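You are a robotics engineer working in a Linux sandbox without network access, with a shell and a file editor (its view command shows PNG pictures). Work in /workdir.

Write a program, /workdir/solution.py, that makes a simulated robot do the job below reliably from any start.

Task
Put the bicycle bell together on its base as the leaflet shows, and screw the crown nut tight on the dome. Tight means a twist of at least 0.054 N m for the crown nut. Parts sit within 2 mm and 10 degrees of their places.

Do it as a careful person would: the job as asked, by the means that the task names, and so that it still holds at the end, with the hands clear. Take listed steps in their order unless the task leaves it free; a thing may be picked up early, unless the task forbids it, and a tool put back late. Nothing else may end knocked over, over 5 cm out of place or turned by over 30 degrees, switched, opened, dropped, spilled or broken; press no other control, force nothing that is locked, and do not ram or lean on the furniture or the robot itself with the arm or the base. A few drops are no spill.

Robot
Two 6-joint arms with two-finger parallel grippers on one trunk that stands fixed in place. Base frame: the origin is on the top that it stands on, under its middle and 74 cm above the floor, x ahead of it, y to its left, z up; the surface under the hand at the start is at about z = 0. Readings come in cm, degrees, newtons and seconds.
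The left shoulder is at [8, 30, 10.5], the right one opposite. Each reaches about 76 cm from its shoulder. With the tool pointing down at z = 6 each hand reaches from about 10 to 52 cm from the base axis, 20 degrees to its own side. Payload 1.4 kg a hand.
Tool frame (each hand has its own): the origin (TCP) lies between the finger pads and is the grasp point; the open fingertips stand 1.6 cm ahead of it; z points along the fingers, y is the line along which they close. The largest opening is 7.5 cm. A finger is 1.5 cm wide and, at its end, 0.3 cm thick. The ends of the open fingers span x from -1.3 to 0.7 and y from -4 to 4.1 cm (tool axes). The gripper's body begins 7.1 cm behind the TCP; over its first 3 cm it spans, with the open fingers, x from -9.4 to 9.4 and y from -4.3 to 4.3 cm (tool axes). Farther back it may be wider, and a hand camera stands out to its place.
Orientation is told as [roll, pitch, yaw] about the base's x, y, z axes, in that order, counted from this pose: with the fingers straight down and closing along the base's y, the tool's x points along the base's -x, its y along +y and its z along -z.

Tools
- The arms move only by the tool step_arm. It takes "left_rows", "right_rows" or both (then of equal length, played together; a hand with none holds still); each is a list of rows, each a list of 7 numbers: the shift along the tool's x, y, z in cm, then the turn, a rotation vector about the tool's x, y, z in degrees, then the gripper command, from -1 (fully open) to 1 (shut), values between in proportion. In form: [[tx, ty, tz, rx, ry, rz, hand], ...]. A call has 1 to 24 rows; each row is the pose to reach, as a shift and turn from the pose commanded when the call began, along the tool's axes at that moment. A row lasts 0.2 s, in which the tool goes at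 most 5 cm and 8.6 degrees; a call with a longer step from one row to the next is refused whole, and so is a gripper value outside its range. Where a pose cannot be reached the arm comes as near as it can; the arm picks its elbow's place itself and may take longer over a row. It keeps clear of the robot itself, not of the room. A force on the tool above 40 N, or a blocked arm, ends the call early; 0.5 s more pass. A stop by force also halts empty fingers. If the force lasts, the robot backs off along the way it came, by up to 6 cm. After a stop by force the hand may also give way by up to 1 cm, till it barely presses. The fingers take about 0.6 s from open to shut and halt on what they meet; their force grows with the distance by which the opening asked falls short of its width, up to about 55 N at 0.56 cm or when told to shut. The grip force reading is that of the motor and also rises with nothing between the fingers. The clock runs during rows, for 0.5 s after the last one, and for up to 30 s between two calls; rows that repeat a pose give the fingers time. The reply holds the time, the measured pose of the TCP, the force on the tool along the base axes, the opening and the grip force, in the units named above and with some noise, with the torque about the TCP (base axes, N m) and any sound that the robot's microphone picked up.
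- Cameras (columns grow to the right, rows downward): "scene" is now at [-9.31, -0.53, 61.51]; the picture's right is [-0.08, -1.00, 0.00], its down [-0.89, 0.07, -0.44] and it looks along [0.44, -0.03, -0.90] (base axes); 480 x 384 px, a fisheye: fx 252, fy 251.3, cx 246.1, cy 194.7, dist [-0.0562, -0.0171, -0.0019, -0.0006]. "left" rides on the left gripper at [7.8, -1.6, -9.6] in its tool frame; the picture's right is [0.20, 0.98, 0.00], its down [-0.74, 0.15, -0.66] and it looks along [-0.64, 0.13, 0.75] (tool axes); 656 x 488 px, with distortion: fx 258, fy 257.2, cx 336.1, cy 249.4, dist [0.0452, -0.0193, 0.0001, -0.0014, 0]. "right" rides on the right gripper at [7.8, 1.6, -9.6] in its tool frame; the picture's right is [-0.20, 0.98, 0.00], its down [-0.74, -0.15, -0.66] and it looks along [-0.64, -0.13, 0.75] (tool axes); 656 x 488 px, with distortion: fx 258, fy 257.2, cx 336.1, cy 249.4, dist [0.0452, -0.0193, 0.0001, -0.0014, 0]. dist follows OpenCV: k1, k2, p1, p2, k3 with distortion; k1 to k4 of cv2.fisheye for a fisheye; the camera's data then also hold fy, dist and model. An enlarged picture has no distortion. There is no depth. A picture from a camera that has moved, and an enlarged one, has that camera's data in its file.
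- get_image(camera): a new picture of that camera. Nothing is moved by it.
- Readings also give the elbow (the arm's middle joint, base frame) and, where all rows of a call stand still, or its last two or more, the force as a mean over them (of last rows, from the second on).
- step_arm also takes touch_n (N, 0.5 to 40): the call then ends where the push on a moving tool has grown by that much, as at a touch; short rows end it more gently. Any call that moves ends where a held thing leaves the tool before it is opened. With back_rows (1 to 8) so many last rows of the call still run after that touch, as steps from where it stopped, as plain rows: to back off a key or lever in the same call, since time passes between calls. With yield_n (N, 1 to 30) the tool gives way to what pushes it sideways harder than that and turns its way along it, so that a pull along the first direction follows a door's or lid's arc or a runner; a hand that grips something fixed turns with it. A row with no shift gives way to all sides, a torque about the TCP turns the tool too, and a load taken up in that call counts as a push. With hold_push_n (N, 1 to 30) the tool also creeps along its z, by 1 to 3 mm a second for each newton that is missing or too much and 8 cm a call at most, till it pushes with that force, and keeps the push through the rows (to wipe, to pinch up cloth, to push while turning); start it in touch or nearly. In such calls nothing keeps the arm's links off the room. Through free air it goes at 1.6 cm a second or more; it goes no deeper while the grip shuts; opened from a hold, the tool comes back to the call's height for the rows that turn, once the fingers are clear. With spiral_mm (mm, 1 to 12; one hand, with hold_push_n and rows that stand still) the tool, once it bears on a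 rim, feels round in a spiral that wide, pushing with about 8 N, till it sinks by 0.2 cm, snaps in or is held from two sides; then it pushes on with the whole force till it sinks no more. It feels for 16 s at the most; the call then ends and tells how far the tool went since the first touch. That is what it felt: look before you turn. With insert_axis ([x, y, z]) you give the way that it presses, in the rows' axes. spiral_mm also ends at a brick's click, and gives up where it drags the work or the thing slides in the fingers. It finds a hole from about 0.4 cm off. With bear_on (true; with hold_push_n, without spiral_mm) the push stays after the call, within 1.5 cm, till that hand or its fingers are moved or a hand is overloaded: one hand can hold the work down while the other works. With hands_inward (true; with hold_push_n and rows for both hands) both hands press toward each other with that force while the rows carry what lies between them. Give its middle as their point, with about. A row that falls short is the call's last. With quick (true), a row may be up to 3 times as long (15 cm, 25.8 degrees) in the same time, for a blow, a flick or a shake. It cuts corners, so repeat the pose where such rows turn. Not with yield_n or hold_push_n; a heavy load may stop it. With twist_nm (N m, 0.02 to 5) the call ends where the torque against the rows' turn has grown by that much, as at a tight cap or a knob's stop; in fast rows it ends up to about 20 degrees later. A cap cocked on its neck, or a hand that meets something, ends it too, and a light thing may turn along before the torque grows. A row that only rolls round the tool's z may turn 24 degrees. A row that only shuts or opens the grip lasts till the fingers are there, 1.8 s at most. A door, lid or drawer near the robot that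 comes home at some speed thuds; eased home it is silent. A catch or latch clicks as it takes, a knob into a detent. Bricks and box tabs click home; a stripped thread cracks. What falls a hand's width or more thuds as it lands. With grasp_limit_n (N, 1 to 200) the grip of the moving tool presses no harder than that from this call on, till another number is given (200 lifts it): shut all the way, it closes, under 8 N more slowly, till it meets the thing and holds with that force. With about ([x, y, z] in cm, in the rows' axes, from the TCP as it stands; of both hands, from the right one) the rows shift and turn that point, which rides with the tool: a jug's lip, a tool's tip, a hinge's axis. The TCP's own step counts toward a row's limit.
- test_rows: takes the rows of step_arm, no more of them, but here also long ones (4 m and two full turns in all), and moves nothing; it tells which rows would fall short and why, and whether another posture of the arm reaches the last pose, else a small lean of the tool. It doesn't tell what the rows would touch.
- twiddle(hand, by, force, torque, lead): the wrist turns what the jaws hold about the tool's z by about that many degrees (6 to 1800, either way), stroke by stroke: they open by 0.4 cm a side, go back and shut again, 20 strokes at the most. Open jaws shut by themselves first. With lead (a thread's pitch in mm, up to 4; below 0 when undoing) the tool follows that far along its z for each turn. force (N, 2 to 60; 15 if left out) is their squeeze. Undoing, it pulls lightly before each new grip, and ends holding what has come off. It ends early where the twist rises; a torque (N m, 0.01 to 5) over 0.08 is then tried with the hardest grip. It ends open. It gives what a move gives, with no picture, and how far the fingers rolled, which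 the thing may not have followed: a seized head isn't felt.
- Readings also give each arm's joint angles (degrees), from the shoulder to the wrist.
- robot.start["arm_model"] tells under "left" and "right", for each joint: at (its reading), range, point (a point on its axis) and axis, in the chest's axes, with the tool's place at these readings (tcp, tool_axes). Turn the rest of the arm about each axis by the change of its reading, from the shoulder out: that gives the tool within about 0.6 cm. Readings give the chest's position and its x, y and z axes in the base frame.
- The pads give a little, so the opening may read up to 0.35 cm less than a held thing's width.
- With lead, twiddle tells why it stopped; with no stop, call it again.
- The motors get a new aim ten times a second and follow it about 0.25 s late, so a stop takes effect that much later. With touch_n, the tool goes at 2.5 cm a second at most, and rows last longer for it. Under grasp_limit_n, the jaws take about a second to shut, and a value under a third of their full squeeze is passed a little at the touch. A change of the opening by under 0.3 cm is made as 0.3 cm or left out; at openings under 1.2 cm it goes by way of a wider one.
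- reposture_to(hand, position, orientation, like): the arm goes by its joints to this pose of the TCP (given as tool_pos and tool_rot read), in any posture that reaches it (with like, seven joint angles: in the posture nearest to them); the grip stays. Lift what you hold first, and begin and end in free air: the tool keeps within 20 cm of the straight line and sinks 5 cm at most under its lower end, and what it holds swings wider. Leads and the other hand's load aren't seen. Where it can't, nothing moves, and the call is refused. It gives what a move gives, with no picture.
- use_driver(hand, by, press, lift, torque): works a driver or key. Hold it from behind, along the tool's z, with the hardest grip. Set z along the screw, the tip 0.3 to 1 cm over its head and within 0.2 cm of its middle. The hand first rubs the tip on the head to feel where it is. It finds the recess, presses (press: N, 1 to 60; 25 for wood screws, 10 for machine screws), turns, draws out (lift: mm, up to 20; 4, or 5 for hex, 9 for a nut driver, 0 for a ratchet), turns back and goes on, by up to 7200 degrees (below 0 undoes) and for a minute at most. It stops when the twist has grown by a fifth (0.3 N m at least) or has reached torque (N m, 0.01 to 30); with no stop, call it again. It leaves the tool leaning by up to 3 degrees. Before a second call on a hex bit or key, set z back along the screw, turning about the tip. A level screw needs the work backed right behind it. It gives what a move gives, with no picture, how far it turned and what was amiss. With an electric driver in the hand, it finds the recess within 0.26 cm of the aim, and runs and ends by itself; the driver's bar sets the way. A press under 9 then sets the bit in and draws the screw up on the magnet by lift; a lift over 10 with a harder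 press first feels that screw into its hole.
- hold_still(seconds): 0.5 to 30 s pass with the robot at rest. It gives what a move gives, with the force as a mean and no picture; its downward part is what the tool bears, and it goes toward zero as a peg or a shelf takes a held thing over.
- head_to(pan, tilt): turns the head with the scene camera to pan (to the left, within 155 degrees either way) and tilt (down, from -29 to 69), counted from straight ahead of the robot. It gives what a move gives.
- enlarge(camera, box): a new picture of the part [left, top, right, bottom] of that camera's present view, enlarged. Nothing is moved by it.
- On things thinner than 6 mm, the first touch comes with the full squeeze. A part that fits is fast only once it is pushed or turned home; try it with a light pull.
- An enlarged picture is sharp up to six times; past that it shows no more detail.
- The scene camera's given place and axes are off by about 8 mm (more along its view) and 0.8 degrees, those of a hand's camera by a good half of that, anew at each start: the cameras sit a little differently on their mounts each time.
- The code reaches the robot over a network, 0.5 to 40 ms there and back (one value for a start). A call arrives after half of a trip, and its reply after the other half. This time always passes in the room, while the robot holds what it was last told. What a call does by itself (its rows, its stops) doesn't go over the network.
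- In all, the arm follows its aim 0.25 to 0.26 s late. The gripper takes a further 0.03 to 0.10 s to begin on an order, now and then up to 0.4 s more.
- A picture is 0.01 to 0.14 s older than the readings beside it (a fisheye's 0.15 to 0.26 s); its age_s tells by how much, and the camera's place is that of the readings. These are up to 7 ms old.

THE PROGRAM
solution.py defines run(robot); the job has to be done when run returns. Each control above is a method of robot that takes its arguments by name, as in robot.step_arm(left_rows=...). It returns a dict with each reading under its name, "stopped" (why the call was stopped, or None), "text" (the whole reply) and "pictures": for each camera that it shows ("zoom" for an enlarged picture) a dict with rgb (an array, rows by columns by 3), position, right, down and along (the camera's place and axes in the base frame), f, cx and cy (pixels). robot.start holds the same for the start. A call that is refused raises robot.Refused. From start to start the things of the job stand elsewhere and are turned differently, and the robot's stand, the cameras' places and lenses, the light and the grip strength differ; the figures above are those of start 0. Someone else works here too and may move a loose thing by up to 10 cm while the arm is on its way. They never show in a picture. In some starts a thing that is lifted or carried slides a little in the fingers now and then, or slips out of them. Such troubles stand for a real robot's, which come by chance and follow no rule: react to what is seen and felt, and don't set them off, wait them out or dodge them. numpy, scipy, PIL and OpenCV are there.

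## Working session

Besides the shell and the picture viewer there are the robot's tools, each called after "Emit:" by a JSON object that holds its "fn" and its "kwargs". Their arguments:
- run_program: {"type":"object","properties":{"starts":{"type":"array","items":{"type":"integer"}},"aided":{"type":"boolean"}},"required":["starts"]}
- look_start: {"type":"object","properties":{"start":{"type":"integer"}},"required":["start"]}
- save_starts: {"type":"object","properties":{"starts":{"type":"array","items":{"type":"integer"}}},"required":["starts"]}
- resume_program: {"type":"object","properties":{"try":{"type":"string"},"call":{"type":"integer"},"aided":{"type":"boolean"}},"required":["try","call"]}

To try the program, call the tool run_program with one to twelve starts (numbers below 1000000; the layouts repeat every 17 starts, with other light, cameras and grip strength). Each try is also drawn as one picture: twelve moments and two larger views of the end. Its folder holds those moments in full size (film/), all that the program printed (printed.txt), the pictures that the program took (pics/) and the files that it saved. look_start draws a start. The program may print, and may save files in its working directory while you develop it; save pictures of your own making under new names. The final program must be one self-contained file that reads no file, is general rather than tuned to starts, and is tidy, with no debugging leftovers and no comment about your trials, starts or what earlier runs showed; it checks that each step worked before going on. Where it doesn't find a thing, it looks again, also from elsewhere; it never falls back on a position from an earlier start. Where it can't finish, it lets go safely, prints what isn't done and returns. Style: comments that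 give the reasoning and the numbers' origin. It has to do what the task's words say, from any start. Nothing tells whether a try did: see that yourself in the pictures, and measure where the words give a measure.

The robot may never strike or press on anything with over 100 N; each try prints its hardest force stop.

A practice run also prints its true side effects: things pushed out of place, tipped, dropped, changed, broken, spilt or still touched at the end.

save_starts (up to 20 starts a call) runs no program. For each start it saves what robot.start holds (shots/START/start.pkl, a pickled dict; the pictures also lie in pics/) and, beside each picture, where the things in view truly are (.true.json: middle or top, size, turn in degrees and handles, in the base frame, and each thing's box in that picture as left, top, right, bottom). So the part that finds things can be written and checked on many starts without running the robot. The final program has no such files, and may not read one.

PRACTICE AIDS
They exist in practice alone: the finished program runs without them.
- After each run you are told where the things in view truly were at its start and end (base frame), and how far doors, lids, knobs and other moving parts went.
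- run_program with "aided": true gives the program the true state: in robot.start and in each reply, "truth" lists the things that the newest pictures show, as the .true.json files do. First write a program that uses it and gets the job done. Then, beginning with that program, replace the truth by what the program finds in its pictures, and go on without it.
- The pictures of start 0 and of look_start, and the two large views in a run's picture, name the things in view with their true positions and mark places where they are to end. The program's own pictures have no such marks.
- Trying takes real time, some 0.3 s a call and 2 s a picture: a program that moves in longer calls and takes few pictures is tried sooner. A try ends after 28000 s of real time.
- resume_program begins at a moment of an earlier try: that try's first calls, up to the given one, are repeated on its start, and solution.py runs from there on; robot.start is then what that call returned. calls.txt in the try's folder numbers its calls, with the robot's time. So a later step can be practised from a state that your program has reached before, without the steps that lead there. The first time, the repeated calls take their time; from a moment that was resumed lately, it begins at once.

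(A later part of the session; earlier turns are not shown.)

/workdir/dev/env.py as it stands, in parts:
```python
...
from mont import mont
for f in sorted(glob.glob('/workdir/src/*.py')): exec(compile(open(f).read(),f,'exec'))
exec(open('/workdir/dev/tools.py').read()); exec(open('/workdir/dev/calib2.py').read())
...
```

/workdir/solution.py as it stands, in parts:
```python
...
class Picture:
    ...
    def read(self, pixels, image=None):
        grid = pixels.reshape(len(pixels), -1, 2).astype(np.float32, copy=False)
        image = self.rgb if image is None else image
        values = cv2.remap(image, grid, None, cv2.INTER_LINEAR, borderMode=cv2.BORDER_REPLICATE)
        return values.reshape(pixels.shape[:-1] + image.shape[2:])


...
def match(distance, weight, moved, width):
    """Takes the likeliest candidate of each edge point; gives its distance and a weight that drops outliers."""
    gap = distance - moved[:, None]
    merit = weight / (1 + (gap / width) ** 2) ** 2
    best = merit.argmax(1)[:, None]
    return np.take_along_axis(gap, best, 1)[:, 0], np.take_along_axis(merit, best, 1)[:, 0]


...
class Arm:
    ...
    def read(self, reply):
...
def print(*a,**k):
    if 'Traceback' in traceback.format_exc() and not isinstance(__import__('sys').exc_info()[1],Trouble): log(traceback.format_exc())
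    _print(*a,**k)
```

```bash
cd /workdir && cat > dev/final.py <<'EOF'
import re,glob,ast
src=''.join(open(f).read() for f in sorted(glob.glob('/workdir/src/*.py')))
out=[]
for l in src.split('\n'):
    if re.match(r'\s+note\(',l):
        assert l.count('(')==l.count(')'),l
        continue
    out.append(l)
s='\n'.join(out)
s,n=re.subn(r'def note\(\*words\):\s*pass\n\n\n','',s)
print('stub',n,[l for l in s.split('\n') if 'note' in l])
s=open('/workdir/dev/head.txt').read()+s
ast.parse(s)
open('/workdir/solution.py','w').write(s)
EOF
cat > dev/head.txt <<'EOF'
"""Puts the bicycle bell together on its base and screws the crown nut tight.

The arms read their poses only to some millimetres and degrees, while the pins need tenths of a millimetre.
So each step is steered by sight: the edges of a model of each part are fitted to enlarged pictures, one hand
carries the part, and the other hand's camera watches it go onto its pins. The parts go in as the leaflet shows:
lever, spring, double gear, keeper link, rotor arm, the two striker rings, dome and crown nut.

Lengths are in cm and angles in degrees. A pose is a 4 x 4 matrix, in the base frame unless said otherwise.
"""

EOF
python3 dev/final.py; wc -l solution.py; python3 -m pyflakes solution.py 2>&1 | head; awk 'length>120' solution.py | wc -l;  awk 'length>130' solution.py | wc -l; sed -n 1,470p solution.py
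```

```text
stub 1 []
2706 solution.py
python3.13: No module named pyflakes
42
2
"""Puts the bicycle bell together on its base and screws the crown nut tight.

The arms read their poses only to some millimetres and degrees, while the pins need tenths of a millimetre.
So each step is steered by sight: the edges of a model of each part are fitted to enlarged pictures, one hand
carries the part, and the other hand's camera watches it go onto its pins. The parts go in as the leaflet shows:
lever, spring, double gear, keeper link, rotor arm, the two striker rings, dome and crown nut.

Lengths are in cm and angles in degrees. A pose is a 4 x 4 matrix, in the base frame unless said otherwise.
"""

from contextlib import suppress
from functools import partial
from itertools import islice, product

import cv2
import numpy as np
from scipy.ndimage import maximum_filter
from scipy.spatial import ConvexHull, cKDTree
from scipy.spatial.transform import Rotation

# ----------------------------------------------------------------------------------------------
# Poses. Lengths are in cm and angles in degrees; a pose is a 4 x 4 matrix.
# ----------------------------------------------------------------------------------------------

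X, Y, UP = np.eye(3)
FINGERS_DOWN = np.diag([-1.0, 1.0, -1.0])  # the tool's axes at roll = pitch = yaw = 0
inv = np.linalg.inv
norm = np.linalg.norm


def unit(v):
    return v / np.maximum(norm(v, axis=-1, keepdims=True), 1e-12)


def rotmat(vector):
    return cv2.Rodrigues(np.radians(np.array(vector, float)))[0]


def rotvec(matrix):
    return Rotation.from_matrix(matrix[:3, :3]).as_rotvec(degrees=True)


def pose(place=(0, 0, 0), turn=(0, 0, 0)):
    """A pose from a place and either a rotation vector or a rotation matrix."""
    T = np.eye(4)
    T[:3, :3] = turn if np.ndim(turn) == 2 else rotmat(turn)
    T[:3, 3] = place
    return T


def level(x, y, z, yaw=0.0):
    return pose((x, y, z), (0, 0, yaw))


def apply(T, points):
    return np.asarray(points, float) @ T[:3, :3].T + T[:3, 3]


def shifted(T, shift):
    return pose(shift) @ T


def turned(T, pivot, turn):
    """The pose turned about a point; both the point and the turn are in its own axes."""
    return T @ pose(pivot, turn) @ pose(-np.asarray(pivot))


def swung(T, pivot, turn):
    """The same, with the point and the turn in the room's axes."""
    return pose(pivot, turn) @ pose(-np.asarray(pivot)) @ T


def offset(A, B):
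    """The shift and turn that take pose A to pose B, in A's axes."""
    D = inv(A) @ B
    return np.r_[D[:3, 3], rotvec(D)]


def yaw_of(T):
    return np.degrees(np.arctan2(T[..., 1, 0] - T[..., 0, 1], T[..., 0, 0] + T[..., 1, 1]))


def bearing(vector):
    return np.degrees(np.arctan2(vector[1], vector[0]))


def tilt_of(T):
    return np.degrees(np.arccos(np.clip(T[2, 2], -1, 1)))


def angle_between(a, b):
    return np.degrees(np.arccos(np.clip((unit(a) * unit(b)).sum(-1), -1, 1)))


def turn_between(a, b):
    """The shortest turn, as a rotation vector, that takes direction a to direction b."""
    axis = next((axis for axis in np.cross(a, [b, Y]) if norm(axis) > 1e-6), UP)
    return angle_between(a, b) * unit(axis)


def wrap(angle, period=360.0):
    return (angle + period / 2) % period - period / 2


def hand_pose(place, yaw=0.0, pitch=0.0, roll=0.0):
    """A pose of the tool; at pitch below 0 the fingers point away from the camera's side."""
    return pose(place, Rotation.from_euler("xyz", (roll, pitch, yaw), degrees=True).as_matrix() @ FINGERS_DOWN)


def thinned(points, spacing):
    """One point from each cube of that size: the highest."""
    points = points[np.argsort(-points[:, 2])]
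    cubes = np.floor(points / spacing).astype(np.int64) @ np.array([1, 1 << 20, 1 << 40])
    return points[np.unique(cubes, return_index=True)[1]]


# ----------------------------------------------------------------------------------------------
# Solids: meshes that know which of their edges show in a picture.
# ----------------------------------------------------------------------------------------------

class Solid:
    """Triangles, which hide what lies behind them, and edges with the normals of their two faces."""

    FIELDS = ("triangles", "ends", "normals", "sharp")

    def __init__(self, triangles, ends, normals, sharp):
        self.triangles, self.ends, self.normals, self.sharp = triangles, ends, normals, sharp

    def __add__(self, other):
        return Solid(*(np.concatenate([getattr(self, k), getattr(other, k)]) for k in self.FIELDS))

    def at(self, T):
        return Solid(apply(T, self.triangles), apply(T, self.ends), self.normals @ T[:3, :3].T, self.sharp)

    def middle(self):
        return (self.triangles.min((0, 1)) + self.triangles.max((0, 1))) / 2

    def size(self):
        return np.ptp(self.triangles, axis=(0, 1)).max()

    def dots(self, spacing):
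        """Points all over the surface, about that far apart."""
        sides = norm(self.triangles - np.roll(self.triangles, 1, 1), axis=2).max(1)
        splits, dots = np.ceil(sides / spacing + 1e-6).astype(int), []
        for n in np.unique(splits):
            shares = np.array([(i, j, n - i - j) for i in range(n + 1) for j in range(n + 1 - i)]) / n
            dots.append((shares @ self.triangles[splits == n]).reshape(-1, 3))
        return thinned(np.concatenate(dots), spacing)

    def mute(self):
        """The same solid as a mere screen, whose own edges aren't looked for."""
        return Solid(self.triangles, self.ends[:0], self.normals[:0], self.sharp[:0])

    def markings(self):
        """The same solid with only those edges that are drawn on its faces."""
        drawn = (self.normals[:, 0] == self.normals[:, 1]).all(1)
        return Solid(self.triangles, self.ends[drawn], self.normals[drawn], self.sharp[drawn])


def loft(rings, hollow=False, crease=33.0):
    """A skin over rings of points (anticlockwise, from the bottom up); capped unless it closes on itself.

    Faces that meet at more than `crease` degrees make a sharp edge; other edges show only as outline.
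    """
    rings = np.array(rings, float)
    if hollow:
        rings = np.concatenate([rings, rings[:1]])
    else:
        middles = np.broadcast_to(rings.mean(1, keepdims=True), rings.shape)
        rings = np.concatenate([middles[:1], rings, middles[-1:]])
    beside = np.roll(rings, -1, 1)
    a, b, c, d = rings[:-1], beside[:-1], beside[1:], rings[1:]
    faces = unit(np.cross(c - a, d - b))
    triangles = np.concatenate([np.stack(t, 2).reshape(-1, 3, 3) for t in ((a, b, c), (a, c, d))])
    ends = np.concatenate([np.stack(e, 2).reshape(-1, 2, 3) for e in ((a, b), (a, d))])
    normals = np.concatenate([np.stack([faces, np.roll(faces, 1, k)], 2).reshape(-1, 2, 3) for k in (0, 1)])
    bend = (normals[:, 0] * normals[:, 1]).sum(1)
    keep = (norm(ends[:, 0] - ends[:, 1], axis=1) > 1e-6) & (bend < 1 - 1e-9)
    return Solid(triangles, ends[keep], normals[keep], bend[keep] < np.cos(np.radians(crease)))


def circle(radius, centre=(0, 0), n=24, span=None):
    t = np.radians(np.linspace(*span, n) if span else np.arange(n) * 360.0 / n)
    return np.c_[np.cos(t), np.sin(t)] * radius + centre


def at_height(outline, z):
    return np.c_[outline, np.full(len(outline), z)]


def prism(outline, bottom, top):
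    return loft([at_height(outline, bottom), at_height(outline, top)])


def lathe(profile, centre=(0, 0), n=24, **how):
    """A turned solid; the profile lists (radius, height)."""
    return loft([at_height(circle(r, centre, n), z) for r, z in profile], **how)


def pin(centre, radius, bottom, top, chamfer):
    return lathe([(radius, bottom), (radius, top - chamfer), (radius - chamfer, top)], centre, 20)


def capsule(start, end, radius):
    """The outline of a bar with round ends whose centres lie on the x axis."""
    return np.r_[circle(radius, (end, 0), 11, (-90, 90)), circle(radius, (start, 0), 11, (90, 270))]


def block(low, high):
    return prism(np.array([low[:2], (high[0], low[1]), high[:2], (low[0], high[1])]), low[2], high[2])


def tube(start, end, radius):
    return lathe([(radius, 0), (radius, norm(end - start))], n=8).at(pose(start, turn_between(UP, end - start)))


def rounded_box(low, high, radius):
    rings = []
    for slope in (-90, -60, -30, -0.01, 0.01, 30, 60, 90):
        r = max(radius * np.cos(np.radians(slope)), 1e-3)
        z = (high[2] - radius if slope > 0 else low[2] + radius) + radius * np.sin(np.radians(slope))
        x0, y0, x1, y1 = low[0] + radius, low[1] + radius, high[0] - radius, high[1] - radius
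        corners = enumerate([(x1, y1), (x0, y1), (x0, y0), (x1, y0)])
        rings.append(at_height(np.concatenate([circle(r, c, 4, (90 * k, 90 * k + 90)) for k, c in corners]), z))
    return loft(rings, crease=60.0)


def marking(outline, z, side=1.0):
    """A closed line on a level face, such as a hole's rim; side -1 puts it on an underside."""
    points = at_height(outline, z)
    normals = np.broadcast_to(UP * side, (len(points), 2, 3))
    ends = np.stack([points, np.roll(points, -1, 0)], 1)
    return Solid(np.zeros((0, 3, 3)), ends, normals, np.ones(len(points), bool))


def cog(count, root, tip, foot, crest, phase=0.0, pitch=None):
    """The outline of `count` teeth, `foot` wide at the root radius and `crest` wide at the tip radius."""
    tooth = np.array([(root, -foot / 2), (tip, -crest / 2), (tip, crest / 2), (root, foot / 2)])
    angles = phase + (pitch or 360.0 / count) * np.arange(count)
    return np.concatenate([tooth @ rotmat((0, 0, a))[:2, :2].T for a in angles])


# ----------------------------------------------------------------------------------------------
# The bell. Sizes were measured from close-ups of the parts. The base's frame has its origin where
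# the post meets the cup's floor, x away from the lever's gap and z up; a part's frame has its origin
# on its underside.
# ----------------------------------------------------------------------------------------------

LEVER_PIN, GEAR_PIN, SPRING_PIN = np.array([(-1.3, 0.0), (0.3, -1.38), (1.3, 1.4)])
LEVER_HOOK = np.array([0.1, 1.0])  # the lever's own pin for the spring, from its hub
SPRING_EYE, LINK_EYE, RING_PIN, ROTOR_DECK = 1.266, 1.0565, 1.6, 1.3  # holes and pins from their part's middle
COIL_RADIUS, COIL_PITCH = 0.288, 0.143
PIN_TOP, HOOK_TOP, SHOULDER, POST_TOP = 0.94, 0.75, 2.35, 3.3
DOME_SEAT, NUT_SEAT, THREAD_TOP = 0.5, 2.62, 3.11  # heights of undersides; the last is the nut's where it meets the thread
BOARD_TOP, TABLE_TOP = -6.2, -7.1
BOARD_HALF, PLINTH = np.array([10.0, 16.5]), np.array([3.8, 4.8, -3.6])  # the plinth's half sizes and its top
PEGS = [(-6.2, -8.5, 0.4, 0.8), (-6.2, -13.5, 0.4, 0.8), (-2.05, 8.5, 0.25, 0.8), (0.05, 8.5, 0.25, 0.8),
        (-1.0, 13.5, 0.35, 0.6), (6.5, 13.5, 0.35, 0.8), (4.7, 13.5, 0.3, 0.8), (4.3, 8.0, 0.25, 1.1),
        (6.9, 8.0, 0.25, 1.1), (-6.2, 11.0, 0.45, 1.1)]  # x, y, radius, height

# Sections of a finger: z in the tool's axes, x of its slanting back, and how far its inner and outer
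# faces lie outside half the opening. Its front is straight, at x = FRONT.
FINGER = np.array([(-6.7, -9.4, 0.4, 3.0), (-5.0, -9.4, 0.3, 3.0), (-4.1, -6.3, 0.25, 2.2), (-3.0, -4.65, 0.2, 1.53),
                   (-1.1, -2.97, 0.074, 0.761), (1.45, -0.76, 0.0, 0.318), (1.6, -0.44, 0.0, 0.263)])
FRONT, TIP = 0.57, 1.6


def base_solid():
    arc = (-148.0, 158.0)  # the rim leaves a gap for the lever
    section = ((2.575, -0.2), (2.575, 0.35), (2.7, 0.35), (2.7, -0.2))
    solid = loft(np.stack([at_height(circle(r, n=42, span=arc), z) for r, z in section], 1))
    solid += prism(np.r_[circle(2.575, n=42, span=arc), circle(2.7, n=8, span=(arc[1], arc[0] + 360))], -0.2, 0)
    solid += lathe([(0.25, 0), (0.25, SHOULDER)], n=20) + pin((0, 0), 0.195, SHOULDER, POST_TOP, 0.095)
    solid += pin(LEVER_PIN, 0.18, 0, PIN_TOP, 0.07) + pin(GEAR_PIN, 0.18, 0, PIN_TOP, 0.07)
    solid += lathe([(0.3, 0), (0.3, 0.255)], SPRING_PIN, 20) + pin(SPRING_PIN, 0.125, 0.255, HOOK_TOP, 0.055)
    solid += rounded_box((*-PLINTH[:2], BOARD_TOP), PLINTH, 0.2)
    for y in (-3.6, 3.6):
        solid += rounded_box((-1.4, y - 0.6, -4.0), (1.4, y + 0.6, -0.6), 0.2)
    bar = lathe([(0.99, -5.6), (1.11, -5.48), (1.11, 5.48), (0.99, 5.6)], n=32)
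    return solid + bar.at(pose((0, 0, -2.0), (90, 0, 0)))


def lever_solid():
    t = 0.256
    solid = block((-2.3, -0.404, 0), (-0.1, 0.404, t)) + marking(circle(0.195), 0, -1)
    solid += rounded_box((-3.1, -0.7, 0), (-2.19, 0.7, 1.0), 0.2) + lathe([(0.556, 0), (0.556, t + 0.001)])
    solid += lathe([(0.195, t), (0.397, t), (0.397, 0.563), (0.195, 0.563)], hollow=True)
    solid += prism(capsule(0, norm(LEVER_HOOK), 0.303), 0, t).at(level(0, 0, 0, bearing(LEVER_HOOK)))
    solid += pin(LEVER_HOOK, 0.125, t, HOOK_TOP, 0.055)
    return solid + prism(np.r_[[(0, 0)], cog(5, 1.58, 1.7, 0.15, 0.06, -57.3, 7.6)[1:-1]], 0, t)


def spring_solid():
    solid = lathe([(COIL_RADIUS, -0.811), (COIL_RADIUS, 0.811)], n=16).at(pose((0, 0, COIL_RADIUS), (0, 90, 0)))
    for x in (-SPRING_EYE, SPRING_EYE):
        solid += lathe([(0.186, 0), (0.344, 0), (0.344, 0.087), (0.186, 0.087)], (x, 0), hollow=True)
    return solid


def gear_solid():
    wheel = prism(cog(26, 0.843, 0.963, 0.13, 0.06), 0.28, 0.6) + marking(circle(0.195), 0.6)
    return wheel + lathe([(0.45, 0), (0.45, 0.28)]).mute() + marking(circle(0.195), 0, -1)


def link_solid():
    solid = prism(capsule(-LINK_EYE, LINK_EYE, 0.384), 0, 0.325)
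    for x in (-LINK_EYE, LINK_EYE):
        solid += marking(circle(0.198, (x, 0)), 0.325) + marking(circle(0.198, (x, 0)), 0, -1)
    return solid


def rotor_solid():
    solid = prism(capsule(-RING_PIN, RING_PIN, 0.548), 0.995, ROTOR_DECK) + marking(circle(0.267), ROTOR_DECK)
    for x in (-RING_PIN, RING_PIN):
        solid += pin((x, 0), 0.165, ROTOR_DECK, 1.896, 0.074)
    return solid + lathe([(0.5, 0), (0.5, 0.995)]).mute() + marking(circle(0.267), 0, -1)


def ring_solid():
    profile = [(0.296, 0), (0.61, 0), (0.652, 0.042), (0.652, 0.315), (0.61, 0.357), (0.296, 0.357),
               (0.243, 0.304), (0.243, 0.053)]
    return lathe(profile, n=32, hollow=True)


def dome_solid():
    slope = np.radians(np.linspace(0, 86, 12))
    cap = zip(2.912 * np.cos(slope) ** 0.604, 0.88 + 1.257 * np.sin(slope) ** 1.03)
    return lathe([(2.912, 0), *cap], n=40) + marking(circle(0.221), 2.139)


def nut_solid():
    return lathe([(0.654, 0), (0.694, 0.04), (0.694, 0.937), (0.632, 1.0)], n=32) + marking(circle(0.235), 0, -1)


def board_solid():
    """The board in the base's frame, with the pegs on which the kit's parts are laid out."""
    solid = block((*-BOARD_HALF, TABLE_TOP), (*BOARD_HALF, BOARD_TOP))
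    for x, y, radius, top in PEGS:
        solid += lathe([(radius, BOARD_TOP), (radius, BOARD_TOP + top)], (x, y), 10).mute()
    return solid


def fingers(width, reach=-3.0):
    """Both fingers in the tool's axes. Only edges that come nearer the tips than `reach` are known closely."""
    solids = []
    for side in (1, -1):
        rings = [(np.array([(FRONT, width / 2 + inner, z), (FRONT, width / 2 + outer, z), (back, width / 2 + outer, z),
                            (back, width / 2 + inner, z)]) * (1, side, 1))[::side] for z, back, inner, outer in FINGER]
        finger = loft(rings, crease=100.0)
        known = finger.ends[:, :, 2].max(1) > reach
        solids.append(Solid(finger.triangles, finger.ends[known], finger.normals[known], finger.sharp[known]))
    return solids[0] + solids[1]


BASE, BOARD = base_solid(), board_solid()
# As a screen the board counts 0.1 cm smaller, so that it doesn't hide the edges of what touches it.
SLAB = block((*(0.1 - BOARD_HALF), TABLE_TOP), (*(BOARD_HALF - 0.1), BOARD_TOP - 0.1))
# Its rim is made of short pieces, as an edge that ends behind a camera isn't looked for.
CORNERS = BOARD_HALF * [(1, 1), (-1, 1), (-1, -1), (1, -1)]
RIM = prism(np.concatenate([np.linspace(a, b, 16, endpoint=False) for a, b in zip(CORNERS, np.roll(CORNERS, -1, 0))]),
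            TABLE_TOP, BOARD_TOP)
# The leaflet is an A3 sheet that leans back by 30 degrees; its frame has its origin below its lower edge.
LEAFLET = block((0, -21, -0.1), (30, 21, 0)).at(pose((0, 0, 0.4), (0, -60, 0)))
# The head's mast stands on the origin: a drum, a square block, a neck, and a pole that leans back.
MAST = lathe([(4.97, 0), (4.97, 4.5)], n=32) + (block((-3.3, -3.3, 4.5), (3.3, 3.3, 6.3)) + lathe([(3.2, 6.3), (3.2, 10.5)])
                                                + tube(10.5 * UP, np.array([-7.0, 0, 30]), 1.8)).mute()
# Boxes around the gripper's body and around the camera on its stalk, in the tool's axes, as the other hand sees them.
BODY = np.array([[(-9.4, -4.4, -15.0), (1.0, 4.4, -6.0)], [(1.0, -3.8, -12.8), (10.5, 3.8, -8.9)]])
PALM = block((-9.4, -4.4, -12.0), BODY[0, 1])  # as much of the body as its own camera sees
ARM_RADIUS = 5.0

# Colours, as bounds on log(red / green), log(blue / green) and the log of the brightness over that of
# the surroundings. The board's wood has these values; the table's are about (0.2, -0.2).
WOOD = (0.235, -0.36)
RED, BLUE = [(0.55, -9, -9), (9, 9, 9)], [(-9, 0.08, -9), (-0.06, 9, 9)]
BRASS, CREAM = [(-0.1, -9, -9), (0.55, -0.48, 9)], [(-0.08, -0.27, 0.15), (0.2, 0.08, 9)]
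BLACK, GREY = [(-0.15, -0.3, -9), (0.24, 0.2, -0.2)], [(-0.2, -0.13, -9), (0.14, 0.3, 0.05)]
CHROME = [(-9, -0.15, -0.2), (0.11, 9, 9)]
TAKE_PLAY, RELEASE_PLAY = 0.7, 0.4  # how much wider than a part the fingers are before and after holding it
MOST_PLAY = 1.4  # the same before holding it, where there is room
CARRY_FORCE, FULL_FORCE = 20, 55  # N: a third of the full squeeze is ample for parts of a few grams


class Part:
    """A part, the ways it can lie, and the ways to hold it and to put it in.

    spins: how many turns about its z leave it looking the same; two_faced: so does turning it over.
    holds: (point between the pads, line along which they close, width, rolls of the hand) in the part's frame.
    depths: how far the fingertips may pass that point, the best one first.
    holes: where its holes lie. rise: how far above its seat it meets the pins' tops.
    drop: how far above its seat it is let go, so that the fingertips stay off what lies below.
    roll: by how many degrees it may be rolled about its x and still go onto its pins.
    """

    def __init__(self, name, solid, colour, spins, holds, depths, holes, rise, drop, two_faced=False, roll=0.0):
        self.name, self.solid, self.colour, self.rise, self.drop, self.roll = name, solid, colour, rise, drop, roll
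        self.middle, self.size, self.round, self.two_faced = solid.middle(), solid.size(), spins > 2, two_faced
        self.holes = at_height(np.array(holes, float), 0.0)
        self.spins = np.array([level(0, 0, 0, 360.0 * k / spins) for k in range(spins)])
        self.dots = solid.dots(0.1 if self.size < 5 else 0.25)
        self.girth = 0.85 * np.sqrt(np.ptp(self.dots, axis=0)[:2].prod())
        grips = []
        for rank, (point, line, width, rolls) in enumerate(holds):
            frame = pose(point, turn_between(Y, line))
            for roll, depth, pitch in product(rolls, depths, range(-180, 180, 5)):
                # The flat end of a finger has its middle 0.06 from the TCP.
                grip = frame @ hand_pose((0, 0, 0), 0, pitch, roll) @ pose((-0.06, 0, depth - TIP))
                if hand_gap(apply(inv(grip), self.dots), width + 0.4, width + TAKE_PLAY, 7.0).min() > 0:
                    grips.append((grip, width, 0.1 * rank + 0.02 * abs(roll) + 2.0 * (depths[0] - depth)))
        self.grips, self.widths, self.flaws = map(np.array, zip(*grips))
        # It can rest on those faces of its hull that its centre lies over.
        planes = ConvexHull(np.unique(solid.triangles.reshape(-1, 3), axis=0) - self.dots.mean(0)).equations
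        planes = planes[np.argsort(-planes[:, 3])]
        stable = np.array([(planes[:, :3] @ (-p[3] * p[:3]) + planes[:, 3]).max() < 1e-4 for p in planes])
        self.rests = self.unlike([UP, *-planes[stable, :3]], 25)
        self.sides = self.unlike([rotmat((*turn, 0)) @ UP for tilt in range(0, 181, 15) for turn in circle(tilt, n=72)], 14)

    def unlike(self, directions, apart):
        """Of directions in the part's frame, those that differ by over so many degrees from all before them."""
        kept = []
        for direction in directions:
            alike = self.spins[:, None, :3, :3] @ direction
            if (direction[2] > -0.1 or not self.two_faced) and (not kept or angle_between(alike, kept).min() > apart):
                kept.append(unit(direction))
        return kept

    def lying(self, up, yaws=None):
        """Its poses with that direction of its own up, its middle over the origin and its lowest point at z = 0."""
        T = pose(turn=turn_between(up, UP)) @ pose(-self.middle)
        if yaws is None:
            period = 360.0 / len(self.spins) if abs(up[2]) > 0.99 else 360.0
            yaws = np.arange(0, period, min(10.0, period / 3))
        return np.array([level(0, 0, -apply(T, self.dots)[:, 2].min(), yaw) @ T for yaw in yaws])

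    def like(self, T, other):
        """The pose that looks the same as T and is turned the least from the other one."""
        if self.round:
            return T @ level(0, 0, 0, yaw_of(inv(T) @ other))
        options = T @ self.spins
        return options[np.einsum("nij,ij->n", options[:, :3, :3], other[:3, :3]).argmax()]


def kit():
    """The parts in the leaflet's order."""
    centre, square, rolls = [(0, 0)], [0], (0, 6, -6, 11, -11)
    pad = [((-2.645, 0, z), way * line, width, square) for z, line, width in ((0.5, Y, 1.4), (0.7, -X, 0.91))
           for way in (1, -1)]
    # These are for a lever that has fallen on its side or its back.
    fallen = [(point, way * line, width, square) for way in (1, -1)
              for point, line, width in (((-2.645, 0, 0.5), UP, 1.0), ((-1.3, 0, 0.05), Y, 0.81))]
    coil = [((x, 0, 0.3), Y, 0.58, rolls) for x in (0, 0.3, -0.3, 0.6, -0.6, 0.9, -0.9)]
    return [
        Part("thumb lever", lever_solid(), RED, 1, pad + fallen, (0.38, 0.2), centre, PIN_TOP, 0.08),
        Part("lever spring", spring_solid(), BLACK, 2, coil + [((0, 0, 0.1), -X, 3.22, square)], (0.18, 0.12),
             [(-SPRING_EYE, 0), (SPRING_EYE, 0)], HOOK_TOP - 0.255, 0.08, roll=16.0),
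        Part("double gear", gear_solid(), CREAM, 26, [((0, 0, 0.45), Y, 1.8, square)], (0.2, 0.12), centre, PIN_TOP, 0.12),
        Part("keeper link", link_solid(), BLUE, 2,
             [((0, y, 0.16), -X, 2.88, square) for y in (0, 0.22, -0.22)]
             + [((x, 0, 0.16), Y, 0.77, square) for x in (0.9, -0.9)], (0.2, 0.12),
             [(-LINK_EYE, 0), (LINK_EYE, 0)], PIN_TOP - 0.6, 0.12, two_faced=True),
        Part("rotor arm", rotor_solid(), GREY, 2, [((0, 0, 1.15), Y, 1.11, square), ((0, 0, 1.15), -X, 4.31, square)],
             (0.3, 0.15), centre, POST_TOP, 0.2),
        *[Part(name, ring_solid(), BRASS, 24, [((0, 0, 0.18), Y, 1.3, square)], (0.22, 0.12), centre, 0.6, 0.15,
               two_faced=True) for name in ("first striker ring", "second striker ring")],
        Part("bell dome", dome_solid(), CHROME, 24, [((0, 0, 0.55), Y, 5.8, square)], (0.38, 0.25), centre, 0.9, 0.1),
        Part("crown nut", nut_solid(), BRASS, 24, [((0, 0, 0.55), Y, 1.42, square)], (0.38, 0.25), centre,
             POST_TOP - NUT_SEAT, THREAD_TOP - NUT_SEAT),
    ]
```

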